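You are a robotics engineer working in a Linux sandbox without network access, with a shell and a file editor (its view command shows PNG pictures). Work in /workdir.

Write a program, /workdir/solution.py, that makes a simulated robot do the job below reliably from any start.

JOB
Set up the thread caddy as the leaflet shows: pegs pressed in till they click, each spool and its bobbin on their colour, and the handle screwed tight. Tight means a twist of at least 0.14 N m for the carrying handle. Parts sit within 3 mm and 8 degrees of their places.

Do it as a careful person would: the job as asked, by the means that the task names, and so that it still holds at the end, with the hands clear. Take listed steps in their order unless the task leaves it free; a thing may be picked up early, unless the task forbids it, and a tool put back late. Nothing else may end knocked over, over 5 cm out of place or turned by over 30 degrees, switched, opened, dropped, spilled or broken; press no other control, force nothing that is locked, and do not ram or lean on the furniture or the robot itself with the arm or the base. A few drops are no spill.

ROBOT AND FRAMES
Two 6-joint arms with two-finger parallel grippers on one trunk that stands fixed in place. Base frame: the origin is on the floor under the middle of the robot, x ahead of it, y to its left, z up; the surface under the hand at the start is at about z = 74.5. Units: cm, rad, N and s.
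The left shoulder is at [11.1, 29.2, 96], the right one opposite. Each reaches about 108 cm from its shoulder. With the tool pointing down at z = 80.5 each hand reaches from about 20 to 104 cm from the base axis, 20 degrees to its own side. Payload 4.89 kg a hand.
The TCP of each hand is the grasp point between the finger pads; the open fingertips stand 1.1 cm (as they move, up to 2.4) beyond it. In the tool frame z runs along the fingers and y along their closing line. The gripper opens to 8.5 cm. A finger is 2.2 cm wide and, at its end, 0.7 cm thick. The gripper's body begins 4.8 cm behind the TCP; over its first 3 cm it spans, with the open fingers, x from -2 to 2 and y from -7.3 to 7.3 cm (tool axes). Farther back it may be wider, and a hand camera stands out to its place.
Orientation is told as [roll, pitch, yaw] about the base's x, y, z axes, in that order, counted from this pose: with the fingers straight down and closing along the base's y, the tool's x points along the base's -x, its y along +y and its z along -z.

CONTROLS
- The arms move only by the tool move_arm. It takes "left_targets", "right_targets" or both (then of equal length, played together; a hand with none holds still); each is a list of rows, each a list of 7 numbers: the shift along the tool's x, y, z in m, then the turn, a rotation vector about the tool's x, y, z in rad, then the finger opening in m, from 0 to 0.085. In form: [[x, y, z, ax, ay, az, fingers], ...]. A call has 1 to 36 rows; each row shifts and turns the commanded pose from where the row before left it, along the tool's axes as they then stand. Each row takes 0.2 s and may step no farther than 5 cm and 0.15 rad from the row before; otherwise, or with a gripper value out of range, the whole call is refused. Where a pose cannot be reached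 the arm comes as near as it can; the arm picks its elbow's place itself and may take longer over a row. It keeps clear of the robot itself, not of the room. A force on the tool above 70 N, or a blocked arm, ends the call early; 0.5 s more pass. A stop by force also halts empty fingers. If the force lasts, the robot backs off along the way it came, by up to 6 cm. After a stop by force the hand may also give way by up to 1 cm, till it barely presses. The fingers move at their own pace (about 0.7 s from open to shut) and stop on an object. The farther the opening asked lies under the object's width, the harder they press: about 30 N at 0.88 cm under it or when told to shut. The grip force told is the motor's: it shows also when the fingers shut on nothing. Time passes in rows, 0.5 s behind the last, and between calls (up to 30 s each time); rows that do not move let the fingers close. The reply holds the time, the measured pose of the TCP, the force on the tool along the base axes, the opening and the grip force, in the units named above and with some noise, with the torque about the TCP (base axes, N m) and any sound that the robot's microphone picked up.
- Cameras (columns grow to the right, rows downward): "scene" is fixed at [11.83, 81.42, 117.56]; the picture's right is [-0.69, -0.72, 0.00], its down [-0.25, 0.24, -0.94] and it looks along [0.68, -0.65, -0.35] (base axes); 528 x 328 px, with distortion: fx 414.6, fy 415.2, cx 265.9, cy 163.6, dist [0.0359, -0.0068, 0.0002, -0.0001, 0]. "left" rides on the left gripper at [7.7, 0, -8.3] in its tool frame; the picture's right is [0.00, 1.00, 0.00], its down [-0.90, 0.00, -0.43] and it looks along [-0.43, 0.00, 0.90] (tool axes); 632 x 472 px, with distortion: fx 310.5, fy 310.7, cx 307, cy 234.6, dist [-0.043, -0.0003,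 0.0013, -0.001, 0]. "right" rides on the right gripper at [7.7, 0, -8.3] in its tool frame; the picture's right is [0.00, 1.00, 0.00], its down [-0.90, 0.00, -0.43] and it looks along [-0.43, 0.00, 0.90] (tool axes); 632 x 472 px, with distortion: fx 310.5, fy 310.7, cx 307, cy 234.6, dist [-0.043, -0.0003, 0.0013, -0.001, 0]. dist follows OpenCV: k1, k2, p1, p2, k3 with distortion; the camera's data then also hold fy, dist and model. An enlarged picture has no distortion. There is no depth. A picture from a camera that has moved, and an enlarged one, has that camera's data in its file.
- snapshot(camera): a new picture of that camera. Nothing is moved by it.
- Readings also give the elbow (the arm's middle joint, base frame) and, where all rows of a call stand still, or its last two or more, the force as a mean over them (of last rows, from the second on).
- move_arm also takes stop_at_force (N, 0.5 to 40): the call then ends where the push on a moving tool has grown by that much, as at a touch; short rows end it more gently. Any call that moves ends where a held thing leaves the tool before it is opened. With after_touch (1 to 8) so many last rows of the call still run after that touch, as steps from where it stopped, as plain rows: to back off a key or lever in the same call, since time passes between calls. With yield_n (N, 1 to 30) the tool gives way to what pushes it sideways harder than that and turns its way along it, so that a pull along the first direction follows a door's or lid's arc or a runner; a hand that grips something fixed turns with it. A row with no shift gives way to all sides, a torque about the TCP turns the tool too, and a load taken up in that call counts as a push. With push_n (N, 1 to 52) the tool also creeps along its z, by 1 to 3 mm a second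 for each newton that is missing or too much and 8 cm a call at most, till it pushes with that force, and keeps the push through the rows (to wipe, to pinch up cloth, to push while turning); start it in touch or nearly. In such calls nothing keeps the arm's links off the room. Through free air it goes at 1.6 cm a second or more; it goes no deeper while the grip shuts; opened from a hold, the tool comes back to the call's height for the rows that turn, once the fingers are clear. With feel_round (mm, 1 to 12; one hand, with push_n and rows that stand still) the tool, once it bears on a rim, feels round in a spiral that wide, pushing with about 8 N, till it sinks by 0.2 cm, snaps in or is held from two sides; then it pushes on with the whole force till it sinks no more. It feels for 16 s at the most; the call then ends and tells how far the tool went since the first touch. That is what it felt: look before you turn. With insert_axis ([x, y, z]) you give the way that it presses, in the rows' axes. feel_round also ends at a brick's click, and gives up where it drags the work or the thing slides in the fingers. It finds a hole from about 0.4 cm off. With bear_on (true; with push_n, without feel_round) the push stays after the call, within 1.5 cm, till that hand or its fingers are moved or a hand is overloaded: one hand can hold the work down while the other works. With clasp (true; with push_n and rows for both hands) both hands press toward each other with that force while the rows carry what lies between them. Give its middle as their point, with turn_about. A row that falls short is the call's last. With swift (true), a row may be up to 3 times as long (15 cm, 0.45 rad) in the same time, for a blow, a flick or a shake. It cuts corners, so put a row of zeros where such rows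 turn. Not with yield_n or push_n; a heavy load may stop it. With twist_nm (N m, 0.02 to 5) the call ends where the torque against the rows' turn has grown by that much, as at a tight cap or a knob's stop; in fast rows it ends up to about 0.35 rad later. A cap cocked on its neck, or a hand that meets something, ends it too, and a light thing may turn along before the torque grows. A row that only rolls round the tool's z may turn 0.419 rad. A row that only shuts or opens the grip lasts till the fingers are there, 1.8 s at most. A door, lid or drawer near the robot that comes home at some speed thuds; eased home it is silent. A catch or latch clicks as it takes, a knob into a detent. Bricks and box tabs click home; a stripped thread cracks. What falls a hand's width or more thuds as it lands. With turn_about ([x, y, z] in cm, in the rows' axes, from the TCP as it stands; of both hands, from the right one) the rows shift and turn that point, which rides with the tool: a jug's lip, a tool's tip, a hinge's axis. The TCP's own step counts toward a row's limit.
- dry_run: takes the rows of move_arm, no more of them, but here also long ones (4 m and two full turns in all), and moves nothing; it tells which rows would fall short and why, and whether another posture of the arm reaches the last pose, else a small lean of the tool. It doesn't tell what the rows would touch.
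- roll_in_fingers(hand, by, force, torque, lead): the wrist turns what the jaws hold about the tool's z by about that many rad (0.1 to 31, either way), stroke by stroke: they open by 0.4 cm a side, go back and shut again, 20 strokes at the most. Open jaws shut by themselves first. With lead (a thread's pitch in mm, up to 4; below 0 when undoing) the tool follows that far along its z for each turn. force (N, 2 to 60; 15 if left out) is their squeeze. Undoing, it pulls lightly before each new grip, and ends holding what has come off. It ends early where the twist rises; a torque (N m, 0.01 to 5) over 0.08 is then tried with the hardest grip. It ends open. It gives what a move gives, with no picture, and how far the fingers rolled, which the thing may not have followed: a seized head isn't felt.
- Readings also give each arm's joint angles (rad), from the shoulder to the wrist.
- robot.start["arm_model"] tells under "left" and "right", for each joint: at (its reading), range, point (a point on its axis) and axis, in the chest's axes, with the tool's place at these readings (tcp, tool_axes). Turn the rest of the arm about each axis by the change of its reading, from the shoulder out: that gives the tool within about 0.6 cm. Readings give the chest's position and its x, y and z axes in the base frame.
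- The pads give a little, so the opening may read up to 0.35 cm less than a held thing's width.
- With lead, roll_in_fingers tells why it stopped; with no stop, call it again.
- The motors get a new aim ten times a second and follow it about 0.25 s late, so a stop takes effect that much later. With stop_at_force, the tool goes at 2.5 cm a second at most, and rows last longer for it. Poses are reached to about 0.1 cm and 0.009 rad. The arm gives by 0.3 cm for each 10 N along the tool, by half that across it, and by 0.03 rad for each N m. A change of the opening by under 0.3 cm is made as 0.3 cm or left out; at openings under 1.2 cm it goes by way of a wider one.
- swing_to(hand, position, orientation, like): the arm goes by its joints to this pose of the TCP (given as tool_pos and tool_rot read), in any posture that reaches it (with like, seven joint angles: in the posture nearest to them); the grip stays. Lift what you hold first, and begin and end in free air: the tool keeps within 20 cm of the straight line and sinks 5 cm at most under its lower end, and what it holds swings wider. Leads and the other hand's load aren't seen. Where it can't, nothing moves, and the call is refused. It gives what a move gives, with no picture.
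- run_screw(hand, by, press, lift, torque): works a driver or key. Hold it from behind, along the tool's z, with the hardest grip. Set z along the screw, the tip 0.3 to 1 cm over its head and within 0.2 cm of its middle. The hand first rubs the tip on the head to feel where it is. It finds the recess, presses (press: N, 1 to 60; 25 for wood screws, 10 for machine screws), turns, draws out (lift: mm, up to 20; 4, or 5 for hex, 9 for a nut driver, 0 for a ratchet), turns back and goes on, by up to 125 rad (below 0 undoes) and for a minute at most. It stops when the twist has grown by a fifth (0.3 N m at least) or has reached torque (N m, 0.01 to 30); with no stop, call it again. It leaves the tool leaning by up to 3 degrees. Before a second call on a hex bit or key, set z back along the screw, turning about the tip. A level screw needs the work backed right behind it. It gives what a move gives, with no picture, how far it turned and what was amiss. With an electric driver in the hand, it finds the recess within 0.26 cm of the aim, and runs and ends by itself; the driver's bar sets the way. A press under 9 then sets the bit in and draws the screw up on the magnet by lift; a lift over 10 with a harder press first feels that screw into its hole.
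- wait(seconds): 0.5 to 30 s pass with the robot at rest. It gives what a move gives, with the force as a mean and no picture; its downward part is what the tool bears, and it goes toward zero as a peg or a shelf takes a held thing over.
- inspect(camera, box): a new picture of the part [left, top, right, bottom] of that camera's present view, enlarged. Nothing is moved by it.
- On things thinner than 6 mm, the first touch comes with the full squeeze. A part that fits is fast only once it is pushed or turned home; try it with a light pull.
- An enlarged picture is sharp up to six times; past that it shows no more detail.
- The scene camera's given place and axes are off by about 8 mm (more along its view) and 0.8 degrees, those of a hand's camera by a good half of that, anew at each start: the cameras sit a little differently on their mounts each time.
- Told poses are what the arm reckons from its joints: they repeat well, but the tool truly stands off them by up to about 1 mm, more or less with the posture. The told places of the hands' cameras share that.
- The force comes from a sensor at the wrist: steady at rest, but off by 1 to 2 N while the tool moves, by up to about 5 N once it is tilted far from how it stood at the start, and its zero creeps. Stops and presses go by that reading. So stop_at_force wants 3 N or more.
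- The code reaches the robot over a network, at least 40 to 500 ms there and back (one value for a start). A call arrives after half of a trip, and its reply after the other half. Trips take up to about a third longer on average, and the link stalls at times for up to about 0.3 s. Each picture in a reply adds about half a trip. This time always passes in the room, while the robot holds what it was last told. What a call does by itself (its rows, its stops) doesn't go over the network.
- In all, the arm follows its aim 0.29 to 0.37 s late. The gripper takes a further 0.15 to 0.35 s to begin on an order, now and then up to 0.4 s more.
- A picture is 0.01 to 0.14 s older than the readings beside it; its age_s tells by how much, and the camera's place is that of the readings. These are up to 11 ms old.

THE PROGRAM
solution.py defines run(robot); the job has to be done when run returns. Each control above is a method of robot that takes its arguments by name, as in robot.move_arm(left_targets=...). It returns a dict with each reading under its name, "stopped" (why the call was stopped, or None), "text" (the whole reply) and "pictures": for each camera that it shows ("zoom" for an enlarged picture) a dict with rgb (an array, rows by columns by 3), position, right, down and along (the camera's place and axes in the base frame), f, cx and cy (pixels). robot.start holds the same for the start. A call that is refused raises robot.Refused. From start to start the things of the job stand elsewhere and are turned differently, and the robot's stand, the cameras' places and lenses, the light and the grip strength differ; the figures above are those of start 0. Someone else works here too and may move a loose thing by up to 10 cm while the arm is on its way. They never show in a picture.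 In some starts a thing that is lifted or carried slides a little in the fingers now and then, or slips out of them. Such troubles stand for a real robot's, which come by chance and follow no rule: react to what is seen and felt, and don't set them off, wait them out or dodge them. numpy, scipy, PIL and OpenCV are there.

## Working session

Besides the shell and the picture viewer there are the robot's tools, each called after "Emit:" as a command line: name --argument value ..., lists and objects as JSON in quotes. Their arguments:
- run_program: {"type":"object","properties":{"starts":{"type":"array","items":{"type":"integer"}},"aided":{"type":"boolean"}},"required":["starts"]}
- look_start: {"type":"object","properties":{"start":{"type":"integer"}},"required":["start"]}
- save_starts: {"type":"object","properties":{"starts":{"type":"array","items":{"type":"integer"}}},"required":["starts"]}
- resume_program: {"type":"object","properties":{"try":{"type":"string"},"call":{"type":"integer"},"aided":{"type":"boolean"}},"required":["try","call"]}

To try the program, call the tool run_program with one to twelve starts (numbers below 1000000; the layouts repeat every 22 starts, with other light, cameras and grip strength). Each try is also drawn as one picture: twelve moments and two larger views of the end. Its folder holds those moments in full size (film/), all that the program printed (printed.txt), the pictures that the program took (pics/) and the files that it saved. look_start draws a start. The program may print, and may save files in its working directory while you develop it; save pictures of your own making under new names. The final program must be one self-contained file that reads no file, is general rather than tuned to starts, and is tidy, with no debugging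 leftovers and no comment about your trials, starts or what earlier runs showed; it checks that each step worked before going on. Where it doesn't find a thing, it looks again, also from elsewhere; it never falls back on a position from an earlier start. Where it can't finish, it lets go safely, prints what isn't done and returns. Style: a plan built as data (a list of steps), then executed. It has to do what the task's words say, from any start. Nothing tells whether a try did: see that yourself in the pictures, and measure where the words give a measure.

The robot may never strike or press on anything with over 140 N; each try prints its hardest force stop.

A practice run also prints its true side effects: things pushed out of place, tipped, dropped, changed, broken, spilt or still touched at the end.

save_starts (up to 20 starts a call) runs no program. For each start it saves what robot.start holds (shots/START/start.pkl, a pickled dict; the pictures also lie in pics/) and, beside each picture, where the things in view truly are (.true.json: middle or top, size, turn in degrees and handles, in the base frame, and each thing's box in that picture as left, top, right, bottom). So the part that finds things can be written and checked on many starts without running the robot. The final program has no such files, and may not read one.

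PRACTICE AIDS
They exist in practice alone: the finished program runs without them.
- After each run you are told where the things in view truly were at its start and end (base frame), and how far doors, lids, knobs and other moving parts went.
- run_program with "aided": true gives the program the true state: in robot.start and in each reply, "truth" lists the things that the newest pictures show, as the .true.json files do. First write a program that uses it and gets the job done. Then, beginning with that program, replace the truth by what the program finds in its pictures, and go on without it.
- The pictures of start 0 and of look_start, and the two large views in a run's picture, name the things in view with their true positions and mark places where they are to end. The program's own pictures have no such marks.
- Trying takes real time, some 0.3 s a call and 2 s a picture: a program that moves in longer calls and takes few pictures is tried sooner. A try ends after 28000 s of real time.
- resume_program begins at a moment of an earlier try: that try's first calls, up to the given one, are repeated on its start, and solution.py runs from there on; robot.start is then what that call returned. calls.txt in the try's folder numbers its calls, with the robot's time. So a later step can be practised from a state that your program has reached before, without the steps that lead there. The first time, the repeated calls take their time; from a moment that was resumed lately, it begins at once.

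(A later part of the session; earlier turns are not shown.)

```bash
cd /workdir && free -m && ls && wc -l src/* x_log.py && cat src/a_geometry.py src/b_parts.py
```

```text
               total        used        free      shared  buff/cache   available
Mem:            3984         338        3589          13         275        3645
Swap:              0           0           0
build.py
cal1.py
cal_left.pkl
cal_right.pkl
case.py
cstat.py
data
dbg.py
dev.py
ed.py
hfit.py
hfit2.py
hfit2.txt
hg.py
hshape.py
lib0.py
meas.py
montage.py
montage2.py
ov.py
pics
runs
sh.py
shapefit.py
shapefit2.py
shapefit3.py
shapefit4.py
sheet.py
shots
sj.py
solution.py
src
start0
sv.py
sweep.py
t1.py
t2.py
t3.py
t4.py
t5.py
tf.py
tg.py
tm.py
tp.py
tr.py
tr2.py
v
x_common.py
x_h.py
x_handle.py
x_log.py
x_peg.py
x_pos.py
x_slip.py
x_survey.py
  228 src/a_geometry.py
   82 src/b_parts.py
  235 src/c_vision.py
   47 src/d_finding.py
  103 src/d_ground.py
  184 src/d_parts.py
  200 src/e_arm.py
   94 src/f_scene.py
  219 src/g_planning.py
  420 src/h_worker.py
   19 src/z_plan.py
  107 x_log.py
 1938 total
"""Sets up the thread caddy as its leaflet shows. Lengths are in cm, in the robot's base frame."""
import copy
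import functools
import itertools
from dataclasses import dataclass, field, replace

import cv2
import numpy as np
from scipy.spatial.transform import Rotation

X, Y, Z = np.eye(3)
TABLE_Z = 74.5
MAT_Z = 75.2
COLOURS = ("red", "yellow", "green", "blue", "purple")


class Trouble(Exception):
    """A step did not work out."""


class Lost(Trouble):
    """Things are not where they were thought to be."""


# ---------------------------------------------------------------- geometry

def unit(v):
    return v / np.maximum(np.linalg.norm(v, axis=-1, keepdims=True), 1e-9)


def turn(vector):
    return Rotation.from_rotvec(vector).as_matrix()


def angle_between(a, b):
    return float(np.arccos(np.clip(unit(a) @ unit(b), -1, 1)))


def wrapped(angle):
    return (angle + np.pi) % (2 * np.pi) - np.pi


def swing(a, b):
    """The shortest rotation that takes direction a to direction b."""
    pivot = np.cross(a, b)
    return turn(unit(pivot if np.linalg.norm(pivot) > 1e-7 else X) * angle_between(a, b))


def spread(length, step, least=1):
    """Evenly spaced fractions of a length, about a step apart."""
    count = max(least, int(np.ceil(length / step)))
    return (np.arange(count) + 0.5) / count


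class Lathe:
    """A solid of revolution about z.

    Its outline runs from the bottom outward and up, as (radius, height, paint of the following
    side, whether the corner shows as an edge).
    """

    CELL = 0.01

    def __init__(self, outline, at=(0, 0, 0)):
        self.corners = np.array([c[:2] for c in outline], float)
        self.paints = [c[2] for c in outline]
        self.rims = [c[3] for c in outline]
        self.at = np.array(at, float)
        cells = np.round(self.corners / self.CELL).astype(np.int32) + [0, 4]
        filled = np.zeros(tuple(cells.max(0)[::-1] + 5), np.uint8)
        cv2.fillPoly(filled, [cells], 1)
        self.filled = cv2.erode(filled, np.ones((5, 5), np.uint8)) > 0

    def contains(self, points):
        p = points - self.at
        row = np.clip(p[..., 2] / self.CELL + 4.5, 0, self.filled.shape[0] - 1).astype(int)
        col = np.minimum(np.hypot(p[..., 0], p[..., 1]) / self.CELL + 0.5, self.filled.shape[1] - 1)
        return self.filled[row, col.astype(int)]

    def sides(self):
        for a, b, paint in zip(self.corners, np.roll(self.corners, -1, 0), self.paints):
            if max(a[0], b[0]) > 0:
                yield a, b, unit(np.array([b[1] - a[1], a[0] - b[0]])), paint

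    def edges(self, eye, step):
        """Points and directions of the rims and of the contours that an eye there would see."""
        eye = eye - self.at
        points, directions = [], []
        normals = unit((np.roll(self.corners, -1, 0) - self.corners)[:, ::-1] * [1, -1])
        for (r, h), shows, before, after in zip(self.corners, self.rims, np.roll(normals, 1, 0), normals):
            if r > 0:
                a = 2 * np.pi * spread(2 * np.pi * r, step, 20)
                to_eye = np.c_[eye[0] * np.cos(a) + eye[1] * np.sin(a) - r, np.full_like(a, eye[2] - h)]
                a = a[shows | ((to_eye @ before) * (to_eye @ after) < 0)]
                points.append(np.c_[r * np.cos(a), r * np.sin(a), np.full_like(a, h)])
                directions.append(np.c_[-np.sin(a), np.cos(a), 0 * a])
        for a, b, normal, _ in self.sides():
            if normal[0] < 0.1 or np.linalg.norm(b - a) < 0.2:
                continue
            cosine = (normal @ a - normal[1] * eye[2]) / (normal[0] * np.hypot(*eye[:2]) + 1e-9)
            if abs(cosine) < 0.97:
                r, h = (a + np.outer(spread(np.linalg.norm(b - a), step), b - a)).T
                for side in (-1, 1):
                    t = np.arctan2(eye[1], eye[0]) + side * np.arccos(cosine)
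                    points.append(np.c_[r * np.cos(t), r * np.sin(t), h])
                    along = unit(np.r_[(b - a)[0] * np.cos(t), (b - a)[0] * np.sin(t), (b - a)[1]])
                    directions.append(np.tile(along, (len(r), 1)))
        return np.concatenate(points) + self.at, np.concatenate(directions)

    def surface(self, step):
        """Points spread over the surface, and the paint at each."""
        points, paints = [], []
        for a, b, _, paint in self.sides():
            for r, h in a + np.outer(spread(np.linalg.norm(b - a), step), b - a):
                t = 2 * np.pi * spread(2 * np.pi * r, step, 4)
                points.append(np.c_[r * np.cos(t), r * np.sin(t), np.full_like(t, h)])
                paints += [paint] * len(t)
        return np.concatenate(points) + self.at, np.array(paints)


class Box:
    """A block between two values of each of x, y and z."""

    def __init__(self, xs, ys, zs, paint="wood"):
        self.low, self.high = np.sort(np.array([xs, ys, zs], float), 1).T
        self.paint = paint

    def contains(self, points):
        return ((points > self.low + 0.02) & (points < self.high - 0.02)).all(-1)

    def edges(self, eye, step):
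        """Points and directions of the edges of the top."""
        points, directions = [], []
        for along, across in ((0, 1), (1, 0)):
            size = self.high[along] - self.low[along]
            for limit in (self.low, self.high):
                line = np.tile(self.high, (len(spread(size, 2 * step)), 1))
                line[:, along] -= size * spread(size, 2 * step)
                line[:, across] = limit[across]
                points.append(line)
                directions.append(np.tile(np.eye(3)[along], (len(line), 1)))
        return np.concatenate(points), np.concatenate(directions)

    def surface(self, step):
        lines = [np.linspace(a, b, int(np.ceil((b - a) / step)) + 1) for a, b in zip(self.low, self.high)]
        grid = np.stack(np.meshgrid(*lines), -1).reshape(-1, 3)
        points = grid[~self.contains(grid)]
        return points, np.full(len(points), self.paint)


class Shape:
    """Solids that make up one rigid thing. A round part has its foot at the origin and its axis along z."""

    def __init__(self, *solids):
        self.solids = solids
        self._surfaces = {}
        points = self.surface(0.5)[0]
        self.low, self.high = points.min(0) - 0.3, points.max(0) + 0.3
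        self.size = float(np.linalg.norm(self.high - self.low))
        if isinstance(solids[0], Lathe):
            self.radius, self.height = solids[0].corners.max(0)

    def surface(self, step):
        if step not in self._surfaces:
            points, paints = zip(*(s.surface(step) for s in self.solids))
            self._surfaces[step] = np.concatenate(points), np.concatenate(paints)
        return self._surfaces[step]

    def contains(self, points):
        inside = ((points > self.low) & (points < self.high)).all(-1)
        near = points[inside]
        inside[inside] = np.any([s.contains(near) for s in self.solids], 0)
        return inside


@dataclass
class Body:
    """A shape at a place, with its axes as the columns of a rotation."""

    shape: Shape
    place: np.ndarray
    axes: np.ndarray = field(default_factory=lambda: np.eye(3))
    colour: str = ""

    @property
    def axis(self):
        return self.axes[:, 2]

    @property
    def middle(self):
        return self.to_base((self.shape.low + self.shape.high) / 2)

    @property
    def yaw(self):
        return float(np.arctan2(self.axes[1, 0], self.axes[0, 0]))

    def to_base(self, points):
        return np.asarray(points, float) @ self.axes.T + self.place

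    def to_local(self, points):
        return (np.asarray(points, float) - self.place) @ self.axes

    def moved(self, shift, rotation=np.eye(3), about=None):
        about = self.middle if about is None else about
        return replace(self, place=about + rotation @ (self.place - about) + shift, axes=rotation @ self.axes)

    def points(self, step=0.25):
        return self.to_base(self.shape.surface(step)[0])

    def edges(self, eye, step):
        points, directions = zip(*(s.edges(self.to_local(eye), step) for s in self.shape.solids))
        return self.to_base(np.concatenate(points)), np.concatenate(directions) @ self.axes.T


def hidden(points, eye, bodies):
    """Which points the bodies hide from an eye."""
    covered = np.zeros(len(points), bool)
    rays, distances = unit(eye - points), np.linalg.norm(eye - points, axis=1)
    for body in bodies:
        size = body.shape.size / 2
        to_body = body.middle - points
        nearest = (to_body * rays).sum(1)
        near = ~covered & ((to_body ** 2).sum(1) - nearest ** 2 < size ** 2) & (nearest > -size)
        if near.any():
            steps = np.r_[0.05, 0.1, 0.17, np.arange(0.27, min(nearest[near].max() + size, distances.min() - 2), 0.25)]
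            samples = points[near, None] + steps[:, None] * rays[near, None]
            covered[near] = body.shape.contains(body.to_local(samples)).any(1)
    return covered


# ---------------------------------------------------------------- the kit

def reel(bore, flange, thick, thread, height, paint):
    return Shape(Lathe([(bore, 0, paint, True), (flange, 0, paint, True), (flange, thick, paint, True),
                        (thread, thick, "thread", True), (thread, height - thick, paint, True),
                        (flange, height - thick, paint, True), (flange, height, paint, True),
                        (bore, height, "hole", True)]))


def turned(paint, *corners, at=(0, 0, 0)):
    return Lathe([(r, h, paint, bool(shows)) for r, h, shows in corners], at)


def ring(at, inner):
    return turned("brown", (inner, 0, 1), (inner + 0.4, 0, 1), (inner + 0.4, 0.8, 1), (inner, 0.8, 1), at=at)


PEG = Shape(turned("brown", (0, 0, 0), (0.17, 0, 1), (0.295, 0.15, 0), (0.295, 7.65, 0), (0.17, 7.8, 1), (0, 7.8, 0)))
SPOOL = reel(0.39, 1.595, 0.4, 1.475, 4.4, "wood")
BOBBIN = reel(0.395, 1.045, 0.12, 0.965, 1.2, "metal")
PINCUSHION = Shape(Lathe([(0, 0, "brown", False), (2.49, 0, "brown", True), (2.49, 2.2, "cushion", True),
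                          (2.4, 2.25, "cushion", False), (2.25, 2.9, "cushion", False), (1.75, 3.5, "cushion", False),
                          (0.95, 3.9, "cushion", False), (0, 4.0, "cushion", False)]))
THIMBLE = Shape(turned("metal", (0.72, 0, 1), (0.97, 0, 0), (0.97, 0.25, 1), (0.89, 0.25, 1), (0.86, 1.6, 0),
                       (0.77, 2.12, 1), (0, 2.3, 0), (0, 2.0, 0), (0.65, 1.9, 0)))
TAPE = Shape(Lathe([(0, 0, "pink", False), (2.2, 0, "pink", True), (2.2, 1.83, "pink", True), (2.05, 2.0, "pink", True),
                    (0.8, 2.0, "metal", False), (0.8, 2.1, "metal", True), (0, 2.1, "metal", False)]))
HANDLE = Shape(turned("brown", (0.3, 0, 1), (1.34, 0, 1), (1.34, 1.2, 1), (1.2, 1.2, 0), (0.7, 2.0, 0), (0.58, 4.9, 0),
                      (0.78, 7.3, 0), (1.58, 8.25, 0), (1.69, 9.15, 0), (1.59, 10.05, 1), (0.85, 10.55, 0), (0, 10.55, 0),
                      (0, 1, 0), (0.3, 1, 0)))

# The caddy's frame has its origin on the mat under the green hole; x points to its back and y to its red end.
DECK, RISER = 2.0, 3.83
HOLES = {colour: np.array([0, 5.8 * (2 - i), RISER]) for i, colour in enumerate(COLOURS)}
BIG_RING, SMALL_RING = np.array([-8.4, 10.5, DECK]), np.array([-8.4, -11.0, DECK])
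POST, STUD = np.array([-8.4, -4.6, DECK]), np.array([-7.8, 2.0, DECK])
CADDY = Shape(Box((-12.58, 2.9), (-14.97, 14.97), (0, DECK)), Box((-2.81, 2.81), (-14.8, 14.8), (DECK, RISER)),
              *[turned(colour, (0.31, 0, 0), (1.99, 0, 0), (1.99, 0.02, 1), (0.31, 0.02, 1), at=hole)
                for colour, hole in HOLES.items()],
              ring(BIG_RING, 2.59), ring(SMALL_RING, 2.29),
              turned("brown", (0, 0, 0), (0.595, 0, 1), (0.595, 1.2, 1), (0.39, 1.4, 1), (0, 1.4, 0), at=POST),
              turned("metal", (0, 0, 0), (0.295, 0, 0), (0.295, 0.68, 0), (0.19, 0.8, 1), (0, 0.8, 0), at=STUD))
RACK = Shape(Box((-1.5, 1.5), (-11, 11), (0, 1.6)))
RACK_HOLES = [np.array([0, 4.5 * k, 0.3]) for k in (2, 1, 0, -1, -2)]


@dataclass(frozen=True)
class Kind:
    """A sort of loose part.

    It is spotted by a patch of its paint, of about the area given. Its entry is how far it goes down over, or
    into, the thing that takes it. Its grips are (height on its axis, width there, how far the fingertips go
    past that point, cost).
    """

    name: str
    shape: Shape
    paint: str
    patch: float
    reversible: bool
    entry: float
    grips: tuple


KINDS = {kind.name: kind for kind in (
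    Kind("pincushion", PINCUSHION, "cushion", 22, False, 0.8,
         ((2.1, 4.98, 1.15, 0), (2.1, 4.98, 0.85, 0.5), (2.0, 4.98, 0.55, 2), (1.3, 4.98, 1.0, 2))),
    Kind("tape measure", TAPE, "pink", 20, False, 0.8,
         ((1.8, 4.4, 0.85, 0), (1.8, 4.4, 0.6, 1), (1.0, 4.4, 0.8, 2), (1.7, 4.4, 1.1, 2))),
    Kind("spool", SPOOL, "thread", 8, True, 6.38,
         ((4.2, 3.19, 2.2, 0), (4.2, 3.19, 1.3, 0.6), (3.0, 3.19, 1.3, 0.4), (3.0, 3.19, 0.9, 0.6), (3.0, 3.19, 0.6, 1.5))),
    Kind("handle", HANDLE, "brown", 26, False, 0.8,
         ((9.1, 3.38, 1.5, 0), (9.1, 3.38, 0.9, 1.5), (4.4, 1.25, 0.9, 0.2), (4.4, 1.25, 0.6, 0.8))),
    Kind("peg", PEG, "brown", 4, True, 1.42,
         ((4.1, 0.6, 1.9, 0), (4.1, 0.6, 1.1, 0.5), (5.5, 0.6, 1.3, 1), (3.9, 0.6, 0.17, 3), (3.9, 0.6, 0.12, 4))),
    Kind("bobbin", BOBBIN, "thread", 1.3, True, 1.98,
         ((1.1, 2.09, 0.95, 0), (1.1, 2.09, 0.75, 0.5), (1.1, 2.09, 0.55, 1.5), (1.1, 2.09, 0.4, 3), (0.6, 2.09, 0.6, 1))),
    Kind("thimble", THIMBLE, "shine", 2.2, False, 1.4,
         ((1.4, 1.76, 1.05, 0), (1.4, 1.76, 0.75, 0.5), (1.3, 1.76, 0.5, 1.5))),
)}
```

```bash
cd /workdir && cat src/c_vision.py src/d_finding.py
```

```text
# ---------------------------------------------------------------- pictures

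# The hue, saturation and value of each paint, in a picture where the mat is an even grey.
GREY = 120.0
PAINTS = {"red": ((-3, 13), (0.5, 1), (30, 400)), "yellow": ((45, 62), (0.5, 1), (40, 400)),
          "green": ((85, 155), (0.33, 1), (30, 400)), "blue": ((203, 232), (0.36, 1), (35, 400)),
          "purple": ((255, 295), (0.33, 1), (35, 400)), "cushion": ((-18, -6), (0.5, 1), (50, 400)),
          "pink": ((-38, -10), (0.2, 0.48), (75, 400)), "brown": ((12, 30), (0.38, 1), (25, 130)),
          "wood": ((31, 52), (0.17, 0.62), (105, 400)), "metal": ((-180, 180), (0, 0.14), (0, 400)),
          "shine": ((-180, 180), (0, 0.16), (172, 400)), "grey": ((-180, 180), (0, 0.05), (50, 180))}


def ramp(values, low, high):
    return np.clip((values - low) / (high - low), 0, 1)


def guess_white(rgb):
    """The gains that make a picture's large grey areas neutral and of a set brightness."""
    pixels = rgb[::4, ::4].reshape(-1, 3).astype(float)
    top = pixels.max(1)
    grey = pixels[(top > 60) & (top < 185) & (np.ptp(pixels, axis=1) < 0.27 * top)]
    return np.median(grey, 0) / GREY if len(grey) > 200 else np.ones(3)


def sample(image, pixels):
    """The image's values at these pixels, which may have any leading shape."""
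    flat = pixels.reshape(-1, 2).astype(np.float32)
    width = 512
    padded = np.zeros((-(-len(flat) // width) * width or width, 2), np.float32)
    padded[:len(flat)] = flat
    values = cv2.remap(image, padded.reshape(-1, width, 2), None, cv2.INTER_LINEAR, borderMode=cv2.BORDER_REPLICATE)
    return values.reshape((-1,) + image.shape[2:])[:len(flat)].reshape(pixels.shape[:-1] + image.shape[2:])


class View:
    """A picture with its camera. The mount is how far the camera sits off its told place and axes."""

    def __init__(self, picture, mount=np.zeros(6), blockers=(), white=np.ones(3)):
        u, _, v = np.linalg.svd(np.array([picture["right"], picture["down"], picture["along"]], float).T)
        self.told_eye, self.told_axes = np.array(picture["position"], float), u @ v
        self.focal = np.array([picture["f"], picture.get("fy", picture["f"])], float)
        self.centre = np.array([picture["cx"], picture["cy"]], float)
        self.dist = np.array(picture.get("dist", np.zeros(5)), float)
        self.rgb = picture["rgb"]
        self.size = np.array(self.rgb.shape[1::-1])
        self.blockers, self.white = list(blockers), white
        self._maps = {}
        self.remount(mount)

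    def remount(self, mount):
        self.eye = self.told_eye + self.told_axes @ mount[:3]
        self.axes = self.told_axes @ turn(mount[3:])

    def project(self, points):
        q = (points - self.eye) @ self.axes
        u, v = np.moveaxis(np.clip(q[..., :2] / np.maximum(q[..., 2:], 1e-3), -1.8, 1.8), -1, 0)
        k1, k2, p1, p2, k3 = self.dist
        r2 = u * u + v * v
        radial = 1 + r2 * (k1 + r2 * (k2 + r2 * k3))
        return self.centre + self.focal * np.stack([u * radial + 2 * p1 * u * v + p2 * (r2 + 2 * u * u),
                                                    v * radial + 2 * p2 * u * v + p1 * (r2 + 2 * v * v)], -1)

    def rays(self, pixels):
        flat = (np.reshape(pixels, (-1, 1, 2)) - self.centre) / self.focal
        ideal = cv2.undistortPoints(flat, np.eye(3), self.dist).reshape(-1, 2)
        return unit(np.c_[ideal, np.ones(len(ideal))] @ self.axes.T)

    def on_level(self, pixels, height):
        rays = self.rays(pixels)
        return self.eye + rays * ((height - self.eye[2]) / np.minimum(rays[:, 2], -0.05))[:, None]

    def frames(self, points, margin=3):
        pixels = self.project(points)
        return ((pixels > margin) & (pixels < self.size - 1 - margin)).all(-1)

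    def shows(self, points, bodies=()):
        seen = self.frames(points)
        seen[seen] = ~hidden(points[seen], self.eye, list(bodies) + self.blockers)
        return seen

    def pixel_size(self, point):
        return float((point - self.eye) @ self.axes[:, 2] / self.focal[0])

    def _kept(self, key, make):
        if key not in self._maps:
            self._maps[key] = make()
        return self._maps[key]

    def smoothed(self, sigma):
        """The picture, white balanced and blurred by about so many pixels."""
        sigma = 2 ** (round(2 * np.log2(max(sigma, 0.5))) / 2)
        return self._kept(sigma, lambda: cv2.GaussianBlur((self.rgb / self.white).astype(np.float32), (0, 0), sigma))

    def likeness(self, paint):
        """How much each pixel looks like the paint, from 0 to 1."""
        def make():
            hue, saturation, value = cv2.split(cv2.cvtColor(self.smoothed(1), cv2.COLOR_RGB2HSV))
            hues, saturations, values = PAINTS[paint]
            hue = (hue - np.mean(hues) + 180) % 360 - 180 + np.mean(hues)
            shares = [ramp(channel, low - soft, low) * ramp(channel, high + soft, high) for channel, (low, high), soft
                      in ((hue, hues, 6), (saturation, saturations, 0.12), (value, values, 20))]
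            return np.prod(shares, 0).astype(np.float32)
        return self._kept(paint, make)

    def grain(self, sigma):
        """At each pixel, the doubled direction across any edge, as a vector that is long where the edge is clear."""
        def make():
            dx, dy = (cv2.Sobel(self.smoothed(sigma), -1, *order, scale=sigma / 8) for order in ((1, 0), (0, 1)))
            doubled = np.dstack([(dx * dx - dy * dy).sum(2), 2 * (dx * dy).sum(2)])
            return cv2.GaussianBlur(doubled / ((dx * dx + dy * dy).sum(2, keepdims=True) + 7.0 ** 2), (0, 0), sigma)
        sigma = max(1, round(sigma))
        return self._kept(("grain", sigma), make)


@dataclass
class Edges:
    """Model edge points, the directions across them, and how far off the picture's edges lie."""

    points: np.ndarray
    across: np.ndarray
    offsets: np.ndarray
    weights: np.ndarray


def match_edges(view, points, directions, reach):
    """Looks across each model edge point, up to the reach, for the likeliest edge in the picture."""
    across = unit(np.cross(directions, points - view.eye))
    pixel = view.pixel_size(points.mean(0))
    reach = max(reach, 2.5 * pixel)
    step = max(0.7 * pixel, reach / 12)
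    offsets = step * np.arange(-int(reach / step) - 2, int(reach / step) + 3)
    image = view.smoothed(max(0.8, 0.7 * step / pixel))
    line = points[:, None] + offsets[:, None] * across[:, None]
    profile = sum(sample(image, view.project(line + k * step * directions[:, None])) for k in (-1.5, 0, 1.5)) / 3
    slope = np.linalg.norm(profile[:, 2:] - profile[:, :-2], axis=2)
    before, here, after = slope[:, :-2], slope[:, 1:-1], slope[:, 2:]
    strength = here ** 2 / (here ** 2 + 8.0 ** 2) * ((here >= before) & (here > after))
    best = (strength * here ** 0.25 * np.exp(-(offsets[2:-2] / reach) ** 2)).argmax(1)
    at = np.arange(len(points)), best
    fine = 0.5 * (before - after)[at] / np.minimum((before - 2 * here + after)[at], -1e-6)
    return Edges(points, across, offsets[2:-2][best] + step * np.clip(fine, -1, 1), strength[at])


def seen_edges(body, view, others, step):
    points, directions = body.edges(view.eye, step)
    seen = view.shows(points, [body] + list(others))
    seen &= np.linalg.norm(np.cross(directions, unit(points - view.eye)), axis=1) > 0.2
    return points[seen], directions[seen]


def robust_solve(rows, offsets, weights, scale, so_far, spreads):
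    """The small change that best explains the offsets, with the total change held near zero by its spreads."""
    change = np.zeros(rows.shape[1])
    weights = weights * min(1.0, 40 / max(weights.sum(), 1e-6)) / max(0.015, scale / 2) ** 2
    for width in (3 * scale, 2 * scale, scale, scale):
        w = weights / (1 + ((offsets - rows @ change) / width) ** 2) ** 2
        change = np.linalg.solve(rows.T @ (rows * w[:, None]) + np.diag(spreads ** -2.0),
                                 rows.T @ (w * offsets) - so_far / spreads ** 2)
    return change


def fit(body, views, others, spreads, reaches=(0.25, 0.15, 0.08, 0.05, 0.04), frame=np.eye(3), step=0.2, pivot=None):
    """Moves a body until its edges lie on those of the pictures.

    The spreads say how far it may shift along and turn about the frame's axes; it turns about the pivot, a
    point of its own. Gives the body and the share of its visible edges that the pictures bear out.
    """
    spreads, so_far, support = np.array(spreads, float), np.zeros(6), 0.0
    for reach in reaches:
        outlines = [(view, *seen_edges(body, view, others, step)) for view in views]
        found = [match_edges(*outline, reach) for outline in outlines if len(outline[1]) >= 8]
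        if not found:
            return body, 0.0
        about = body.middle if pivot is None else body.to_base(pivot)
        rows = np.concatenate([np.c_[e.across @ frame, np.cross(e.points - about, e.across) @ frame] for e in found])
        offsets, weights = np.concatenate([e.offsets for e in found]), np.concatenate([e.weights for e in found])
        scale = max(reach / 2, 0.6 * min(view.pixel_size(body.middle) for view in views))
        change = robust_solve(rows, offsets, weights, scale, so_far, spreads)
        so_far += change
        body = body.moved(frame @ change[:3], turn(frame @ change[3:]), about)
        support = float(np.mean(weights * (np.abs(offsets - rows @ change) < 1.5 * scale)))
    return body, support


def seen_paints(body, view, others, step):
    """The visible points of each of the body's paints."""
    points, paints = body.shape.surface(step)
    points = body.to_base(points)
    seen = view.shows(points, [body] + list(others)) & (paints != "hole")
    return {body.colour if paint == "thread" else paint: points[seen & (paints == paint)] for paint in set(paints[seen])}


def thinned(points, most):
    return points[np.linspace(0, len(points) - 1, min(most, len(points))).astype(int)]


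def paint_match(body, views, others, shifts=np.zeros((1, 3))):
    """For each shift, how well the body's paints agree with the pictures there."""
    shares = {}
    for view in views:
        for paint, points in seen_paints(body, view, others, 0.25 if body.shape.size < 8 else 0.4).items():
            found = sample(view.likeness(paint), view.project(thinned(points, 50) + shifts[:, None])).mean(1)
            shares.setdefault(paint, []).append((found, len(points)))
    means = [sum(found * count for found, count in seen) / sum(count for _, count in seen) for seen in shares.values()]
    return np.mean(means, 0) if means else np.zeros(len(shifts))


def edge_match(view, points, directions, shifts, blur):
    """For each shift and model edge point, how well an edge of the picture runs along it there."""
    u, v = unit(view.project(points + 0.01 * directions) - view.project(points)).T
    grain = sample(view.grain(blur / view.pixel_size(points.mean(0))), view.project(points + shifts[:, None]))
    return grain[..., 0] * (v * v - u * u) - grain[..., 1] * 2 * u * v


def slide(body, views, others, shifts, blur=0.1):
    """Tries the body at each shift. Gives it where its edges and paints agree best with the pictures, and how well."""
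    agreement = []
    for view in views:
        points, directions = (thinned(a, 110) for a in seen_edges(body, view, others, 0.25))
        if len(points) >= 8:
            agreement.append(edge_match(view, points, directions, shifts, blur))
    if not agreement:
        return body, 0.0
    scores = 0.6 * np.concatenate(agreement, 1).mean(1) + 0.4 * paint_match(body, views, others, shifts)
    return body.moved(shifts[scores.argmax()]), float(scores.max())


def disc(radius, step, first=X, second=Y):
    """Shifts that fill a disc."""
    line = step * np.arange(-int(radius / step), int(radius / step) + 1)
    a, b = (grid.ravel() for grid in np.meshgrid(line, line))
    inside = np.hypot(a, b) <= radius
    return np.outer(a[inside], first) + np.outer(b[inside], second)


# ---------------------------------------------------------------- finding the caddy

def patches(view, mask, height, least):
    """The middle pixels, places and areas of a mask's patches, taken to lie at this height. The largest come first."""
    _, _, stats, centres = cv2.connectedComponentsWithStats(mask.astype(np.uint8))
    if len(centres) < 2:
        return []
    places = view.on_level(centres[1:], height)
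    sides = [view.on_level(centres[1:] + step, height) - places for step in np.eye(2)]
    areas = stats[1:, cv2.CC_STAT_AREA] * np.linalg.norm(np.cross(*sides), axis=1)
    return [(centres[1 + i], places[i], areas[i]) for i in np.argsort(-areas) if areas[i] >= least]


def spot_caddy(view):
    """The caddy as the row of coloured discs in this view places it, or None."""
    discs = [(HOLES[colour], place) for colour in COLOURS if colour != "yellow"
             for _, place, area in patches(view, view.likeness(colour) > 0.3, MAT_Z + RISER, 8.5) if area < 16]
    best = None
    for (hole_a, a), (hole_b, b) in itertools.combinations(discs, 2):
        if abs(np.linalg.norm(a - b) - (hole_a - hole_b)[1]) > 0.9 or hole_a[1] == hole_b[1]:
            continue
        axes = turn(np.arctan2(b[0] - a[0], a[1] - b[1]) * Z)
        caddy = Body(CADDY, (a + b - axes @ (hole_a + hole_b)) / 2, axes)
        if sum(np.linalg.norm(caddy.to_base(hole) - place) < 0.6 for hole, place in discs) >= 3:
            caddy, support = fit(caddy, [view], [], (1, 1, 1, 0.02, 0.02, 0.1), (0.6, 0.4, 0.3, 0.2, 0.15, 0.1), step=0.4)
            if support > (best[0] if best else 0.35):
                best = support, caddy


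def solve_mount(sightings):
    """How the camera sits on its mount, and where the caddy stands, from (view, caddy as it shows there)."""
    marks = np.array([HOLES["red"], HOLES["purple"], BIG_RING, SMALL_RING])
    first = sightings[0][1]
    caddy = Body(CADDY, np.r_[first.place[:2], MAT_Z], turn(first.yaw * Z))
    rows, offsets = [np.diag([0.04] * 3 + [3.0] * 3 + [1e-4] * 3)], [np.zeros(9)]
    for view, seen in sightings:
        for true, shown in zip(caddy.to_base(marks), seen.to_base(marks)):
            turning = np.cross(view.told_axes.T, shown - view.told_eye).T
            rows.append(np.c_[view.told_axes, turning, -X, -Y, -np.cross(Z, true - caddy.place)])
            offsets.append(true - shown)
    rows, offsets = np.concatenate(rows), np.concatenate(offsets)
    solution = np.linalg.lstsq(rows, offsets, rcond=None)[0]
    error = np.sqrt(np.mean((rows @ solution - offsets)[9:] ** 2))
    return solution[:6], caddy.moved(np.r_[solution[6:8], 0], turn(solution[8] * Z), caddy.place), error
```

```bash
cd /workdir && cat src/d_ground.py src/d_parts.py
```

```text
# ---------------------------------------------------------------- the table

class Relief:
    """Heights over the table on a grid that lies square to the mat. The limits are the mat's corners."""

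    CELL = 0.15
    LOW, HIGH = np.array([-42.0, -72.0]), np.array([32.0, 72.0])

    def __init__(self, frame, heights=None, limits=None):
        self.frame, self.limits = frame, limits
        self.xs, self.ys = (np.arange(low, high, self.CELL) for low, high in zip(self.LOW, self.HIGH))
        self.heights = np.full((len(self.xs), len(self.ys)), TABLE_Z, np.float32) if heights is None else heights
        self._widened = [self.heights]

    def cells(self, points):
        index = np.rint((self.frame.to_local(points)[..., :2] - self.LOW) / self.CELL).astype(int)
        return np.clip(index[..., 0], 0, len(self.xs) - 1), np.clip(index[..., 1], 0, len(self.ys) - 1)

    def grid(self, height):
        return self.frame.to_base(np.stack(np.meshgrid(self.xs, self.ys, [height - MAT_Z], indexing="ij"), -1)[:, :, 0])

    def plus(self, bodies):
        heights = self.heights.copy()
        for body in bodies:
            points = body.points(0.1)
            np.maximum.at(heights, self.cells(points), points[:, 2])
        return Relief(self.frame, heights, self.limits)

    def cleared(self, body):
        """The relief without whatever will be inside a part that is put there."""
        points = body.points(0.1)
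        outline = cv2.convexHull(np.stack(self.cells(points)[::-1], 1).astype(np.int32))
        inside = cv2.fillConvexPoly(np.zeros(self.heights.shape, np.uint8), outline, 1) > 0
        return Relief(self.frame, np.where(inside, np.minimum(self.heights, np.float32(points[:, 2].min())), self.heights),
                      self.limits)

    def widened(self, cells):
        """The heights with everything grown sideways by so many cells."""
        while len(self._widened) <= cells:
            kernel = cv2.MORPH_CROSS if len(self._widened) % 2 else cv2.MORPH_RECT
            self._widened.append(cv2.dilate(self._widened[-1], cv2.getStructuringElement(kernel, (3, 3))))
        return self._widened[cells]

    def depth(self, points, margin=0.0):
        """How far the points would have to rise to be above all that is within the margin of them."""
        return float((self.widened(round(margin / self.CELL))[self.cells(points)] - points[:, 2]).max())

    def room(self, points):
        """How many cells of sideways room the points have on a way straight down to where they are, up to 8."""
        cells, levels = self.cells(points), points[:, 2] - 0.06
        for margin in (8, 6, 4, 3, 2, 1):
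            if (self.widened(margin)[cells] < levels).all():
                return margin
        return 0

    def rested(self, body):
        return body.moved(self.depth(body.points()) * Z)

    def under(self, view, pixel, lift):
        """The first point on a pixel's ray that is no more than the lift above the surface."""
        levels = lift + np.arange(MAT_Z + 4, TABLE_Z - 0.2, -0.1)
        points = view.on_level(np.tile(pixel, (len(levels), 1)), levels)
        return points[np.argmax(self.heights[self.cells(points)] + lift >= points[:, 2])]


def mosaic(relief, views, paints, height):
    """How well the views show each paint at each cell, at best; below zero where none frames the cell."""
    points = relief.grid(height)
    best = np.full((len(paints),) + points.shape[:2], -1.0)
    for view in views:
        pixels = view.project(points)
        framed = ((pixels > 2) & (pixels < view.size - 3)).all(-1)
        for layer, paint in zip(best, paints):
            layer[framed] = np.maximum(layer[framed], sample(view.likeness(paint), pixels[framed]))
    return best


def map_ground(caddy, views):
    """The table with its mat and with the clutter round it, taken to be as high as it could well be."""
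    relief = Relief(caddy)
    xs, ys = np.meshgrid(relief.xs, relief.ys, indexing="ij")
    wood, grey = mosaic(relief, views, ("wood", "grey"), MAT_Z)
    seen, grey = wood >= 0, grey > 0.5
    bare = (wood > 0.3) & ~grey
    limits = []
    for axis, line in enumerate((relief.xs, relief.ys)):
        for side, end in ((-1, CADDY.low[axis]), (1, CADDY.high[axis])):
            border = sum(np.roll(grey, side * k, axis) & np.roll(bare, -side * 2 * k, axis) & ~grey for k in (1, 3))
            limits.append(line[np.argmax(border.sum(1 - axis) * (side * (line - end) > 1))])
    front, back, right, left = limits
    mat = (xs > front) & (xs < back) & (ys > right) & (ys < left)
    near_mat = cv2.dilate(mat.astype(np.uint8), np.ones((7, 7), np.uint8)) > 0
    clutter = (~near_mat & ~bare & (xs > front) & (seen | (xs > back))).astype(np.uint8)
    cv2.drawContours(clutter, cv2.findContours(clutter, cv2.RETR_EXTERNAL, cv2.CHAIN_APPROX_SIMPLE)[0], -1, 1, -1)
    clutter = cv2.morphologyEx(clutter, cv2.MORPH_OPEN, cv2.getStructuringElement(cv2.MORPH_ELLIPSE, (39, 39)))
    heap = np.minimum(1.5 + 1.6 * relief.CELL * cv2.distanceTransform(clutter, cv2.DIST_L2, 5), 13)
    slope = np.minimum(1.75 * (xs - back), 28)
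    relief.heights[mat] = MAT_Z
    relief.heights[clutter > 0] = MAT_Z + np.maximum(heap, slope)[clutter > 0]
    relief.limits = np.array([[front, right], [back, left]])
    return relief


# ---------------------------------------------------------------- finding the parts

# How far a fit may shift a part along x, y and z and turn it about them.
STANDING = (0.4, 0.4, 0.005, 0.001, 0.001, 0.001)
RESTING = (0.4, 0.4, 0.005, 0.2, 0.2, 0.2)
LOOSE = (0.4, 0.4, 0.4, 0.2, 0.2, 0.2)
# Evidence that ends a search, and the least that counts as a sighting.
SURE, SEEN = 0.65, 0.48


def framing(views, body):
    return [view for view in views if view.frames(body.points(0.5)).mean() > 0.6]


def evidence(body, views, others):
    """How well the pictures bear a body out where it is, from 0 to 1."""
    _, support = fit(body, views, others, [1e-4] * 6, (0.05,))
    return float(np.sqrt(max(support, 0) * paint_match(body, views, others)[0]))


def clashes(body, others):
    """Whether a part would lie largely inside one of the others."""
    core = body.middle + 0.7 * (body.points() - body.middle)
    return any(other.shape.contains(other.to_local(core)).mean() > 0.25 for other in others)


def narrowing(widest):
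    """The reaches of a fit that starts this wide."""
    return tuple(np.geomspace(widest, 0.05, int(np.log(widest / 0.05) / 0.4) + 1))


def refine(body, views, others, ground):
    """Fits a part to the pictures; one that proves to stand level is set squarely on what is under it."""
    reaches = narrowing(min(0.075 * body.shape.size, 2 * body.shape.radius))
    body, _ = fit(body, views, others, LOOSE, reaches)
    rays = unit(np.array([body.middle - view.eye for view in views]))
    if (rays @ rays.T).min() > np.cos(0.2) and ground.heights[ground.cells(body.middle)] < MAT_Z + 1:
        for _ in range(2):
            body = body.moved(rays[0] / min(rays[0, 2], -0.3) * ground.depth(body.points()))
        body, _ = fit(body, views, others, RESTING, reaches[-3:])
    if abs(body.axis[2]) > np.cos(0.075):
        level = body.moved(np.zeros(3), swing(body.axis, np.sign(body.axis[2]) * Z))
        under = np.median(ground.heights[ground.cells(level.points())]) - level.points()[:, 2].min()
        if abs(under) < 0.3:
            body, _ = fit(level.moved(under * Z), views, others, STANDING, reaches[-3:])
    return body


def attitudes(kind):
    """The ways that a part may lie: standing first, then all the others."""
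    shape, others = kind.shape, [] if kind.reversible else [turn(np.pi * X)]
    for tilt in (0.3, 0.6, np.pi / 2) if shape.height < 3 * shape.radius else (np.pi / 2,):
        sweep = np.pi if kind.reversible and tilt > 1 else 2 * np.pi
        yaws = sweep * spread(sweep * np.sin(tilt) * max(shape.height / 2, shape.radius), 0.75, 6)
        others += [turn(yaw * Z) @ turn(tilt * Y) for yaw in yaws]
    return [np.eye(3)], others


def unexplained(view, bodies):
    """A mask of the pixels that none of these parts covers."""
    mask = np.zeros(view.rgb.shape[:2], np.uint8)
    for body in bodies:
        points = body.points(0.25)
        if view.frames(points, -50).any():
            outline = cv2.convexHull(np.rint(view.project(points)).astype(np.int32))
            cv2.fillConvexPoly(mask, outline, 1)
            cv2.polylines(mask, [outline], True, 1, int(0.4 / view.pixel_size(body.middle)) + 1)
    return mask == 0


def leads(kind, colour, views, known, ground):
    """Patches of a part's paint that no known part explains, as (view, pixel), the most promising first."""
    found = []
    for view in views:
        mask = (view.likeness(colour or kind.paint) > 0.4) & unexplained(view, known)
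        mask = cv2.morphologyEx(mask.astype(np.uint8), cv2.MORPH_OPEN, np.ones((2, 2), np.uint8))
        for pixel, _, area in patches(view, mask, MAT_Z, kind.patch / 20)[:30]:
            place = ground.under(view, pixel, 0.3)
            level = ground.widened(2)[ground.cells(place)] - MAT_Z
            if area < 5 * kind.patch and level < 6 and ground.frame.to_local(place)[0] > ground.limits[0, 0] - 5:
                cut_off = not view.frames(place, kind.shape.size / 3 / view.pixel_size(place))
                found.append((abs(np.log(area / kind.patch)) + 2 * (level > 1) + cut_off, place, view, pixel))
    kept = []
    for lead in sorted(found, key=lambda lead: lead[0]):
        if sum(np.linalg.norm((lead[1] - other[1])[:2]) < 3 for other in kept) < 2:
            kept.append(lead)
    return [lead[2:] for lead in kept]


def find_part(kind, colour, views, fixed, known, ground):
    """The likeliest place of a part in these views and the evidence for it. The known parts are ruled out."""
    shape, others = kind.shape, list(fixed) + list(known)
    patches_seen = leads(kind, colour, views, known, ground)
    standing, lying = attitudes(kind)
    best = None, 0.0
    for ways, tried in ((standing, patches_seen[:8]), (lying, patches_seen[:2]), (lying, patches_seen[2:10])):
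        guesses = []
        for (view, pixel), axes in itertools.product(tried, ways):
            body = Body(shape, np.zeros(3), axes, colour)
            body = body.moved(ground.under(view, pixel, np.ptp(body.points()[:, 2]) / 2) - body.middle)
            guesses.append((*slide(body, [view], [], disc(min(0.5 + 0.3 * shape.size, 2.5), 0.14)), view))
        guesses = [guess for guess in sorted(guesses, key=lambda guess: -guess[1])[:20] if not clashes(guess[0], others)]
        for body, _, view in guesses[:5]:
            seeing = framing(views, body) or [view]
            if len(seeing) > 1:
                body, _ = slide(body, seeing, others, np.outer(np.arange(-1.2, 1.3, 0.1), unit(body.middle - view.eye)))
            body = refine(body, seeing, others, ground)
            likely = 0.8 if body.axis[2] < -0.5 and not kind.reversible else 1
            best = max(best, (body, likely * evidence(body, seeing, others)), key=lambda found: found[1])
            if best[1] > SURE + 0.1:
                break
        if best[1] > SURE:
            break
    return best


def find_near(body, views, others, ground, radius=0.6):
    """A part that should be about where this body is, and the evidence for it."""
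    seeing = framing(views, body)
    if not seeing:
        return body, 0.0
    body = refine(slide(body, seeing, others, disc(radius, 0.1))[0], seeing, others, ground)
    return body, evidence(body, seeing, others)


def find_held(body, view, others, jaws, slack):
    """A held part, which may have slid down by up to the slack, and how well the picture bears it out.

    Between the jaws only the edges that run across the way of a slide tell of it: the others pass for the fingers'.
    """
    in_the_open = unexplained(view, [jaws]).astype(np.float32)

    def scores(guess, shifts=np.zeros((1, 3))):
        points, directions = seen_edges(guess, view, others, 0.1)
        if len(points) < 8:
            return np.full(len(shifts), -np.inf)
        along, down = (unit(view.project(points + 0.01 * way) - view.project(points)) for way in (directions, Z))
        telling = np.abs((along * down).sum(1)) < 0.8
        counts = np.maximum(sample(in_the_open, view.project(points + shifts[:, None])), telling)
        return ((edge_match(view, points, directions, shifts, 0.05) - 0.3) * counts).sum(1) / max(telling.sum(), 8)

    steady = fit(body, [view], others, (0.08, 0.05, 0.04, 0.006, 0.012, 0.001), narrowing(0.2), jaws.axes)
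    centred = body.moved((steady[0].middle - body.middle) @ jaws.axes[:, 1] * jaws.axes[:, 1])
    drops = np.outer(np.arange(-1.0, slack, 0.03), -Z)
    likeliest = centred.moved(drops[scores(centred, drops).argmax()])
    slid = fit(likeliest, [view], others, (0.15, 0.05, 0.2, 0.006, 0.03, 0.001), narrowing(0.2), jaws.axes)
    return slid if scores(slid[0])[0] > scores(steady[0])[0] + 0.1 else steady


def find_caddy_near(caddy, views, others):
    """The caddy, which should be about where it was but may have been moved, and how well the pictures bear it out."""
    def fitted(guess):
        return fit(guess, views, others, (0.15, 0.15, 0.001, 1e-4, 1e-4, 0.003), narrowing(0.3), step=0.25)

    best = fitted(caddy)
    for radius, widest in ((2.5, 0.15), (11, 0.5)):
        if best[1] < 0.55:
            guesses = [slide(caddy.moved(np.zeros(3), turn(yaw * Z)), views, [], disc(radius, 0.1 + radius / 40), 0.15)
                       for yaw in np.arange(-widest, widest + 0.01, 0.03)]
            guess = max(guesses, key=lambda found: found[1])[0]
            guess, _ = fit(guess, views, [], (0.4, 0.4, 0.001, 1e-4, 1e-4, 0.03), narrowing(0.5), step=0.25)
            best = max(best, fitted(guess), key=lambda found: found[1])
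    return best


def find_rack(caddy, views, ground):
    """The pegs' rack: a bar of wood on the mat beside the caddy. None if there is none."""
    wood = mosaic(ground, views, ("wood",), MAT_Z + RACK.high[2] - 0.3)[0] > 0.5
    open_mat = cv2.erode((np.abs(ground.plus([caddy]).widened(1) - MAT_Z) < 0.1).astype(np.uint8), np.ones((19, 19), np.uint8))
    mask = cv2.morphologyEx(open_mat * wood, cv2.MORPH_OPEN, np.ones((9, 9), np.uint8))
    best = None, 0.3
    for outline in cv2.findContours(mask, cv2.RETR_EXTERNAL, cv2.CHAIN_APPROX_NONE)[0]:
        centre, sides, degrees = cv2.minAreaRect(outline)
        if max(sides) * ground.CELL < 15:
            continue
        place = ground.frame.to_base(np.r_[ground.LOW + ground.CELL * np.array(centre[::-1]), 0])
        yaw = ground.frame.yaw - np.radians(degrees) + (np.pi / 2 if sides[0] < sides[1] else 0)
        for off in np.arange(-0.15, 0.16, 0.03):
            rack = Body(RACK, place, turn((yaw + off) * Z))
            seeing = [view for view in views if view.frames(rack.points(0.5)).mean() > 0.3]
            best = max(best, slide(rack, seeing, [], disc(3, 0.25), 0.15), key=lambda found: found[1])
    return best[0] and fit(best[0], views, [], (0.3, 0.3, 0.01, 1e-4, 1e-4, 0.03), step=0.3)[0]
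```

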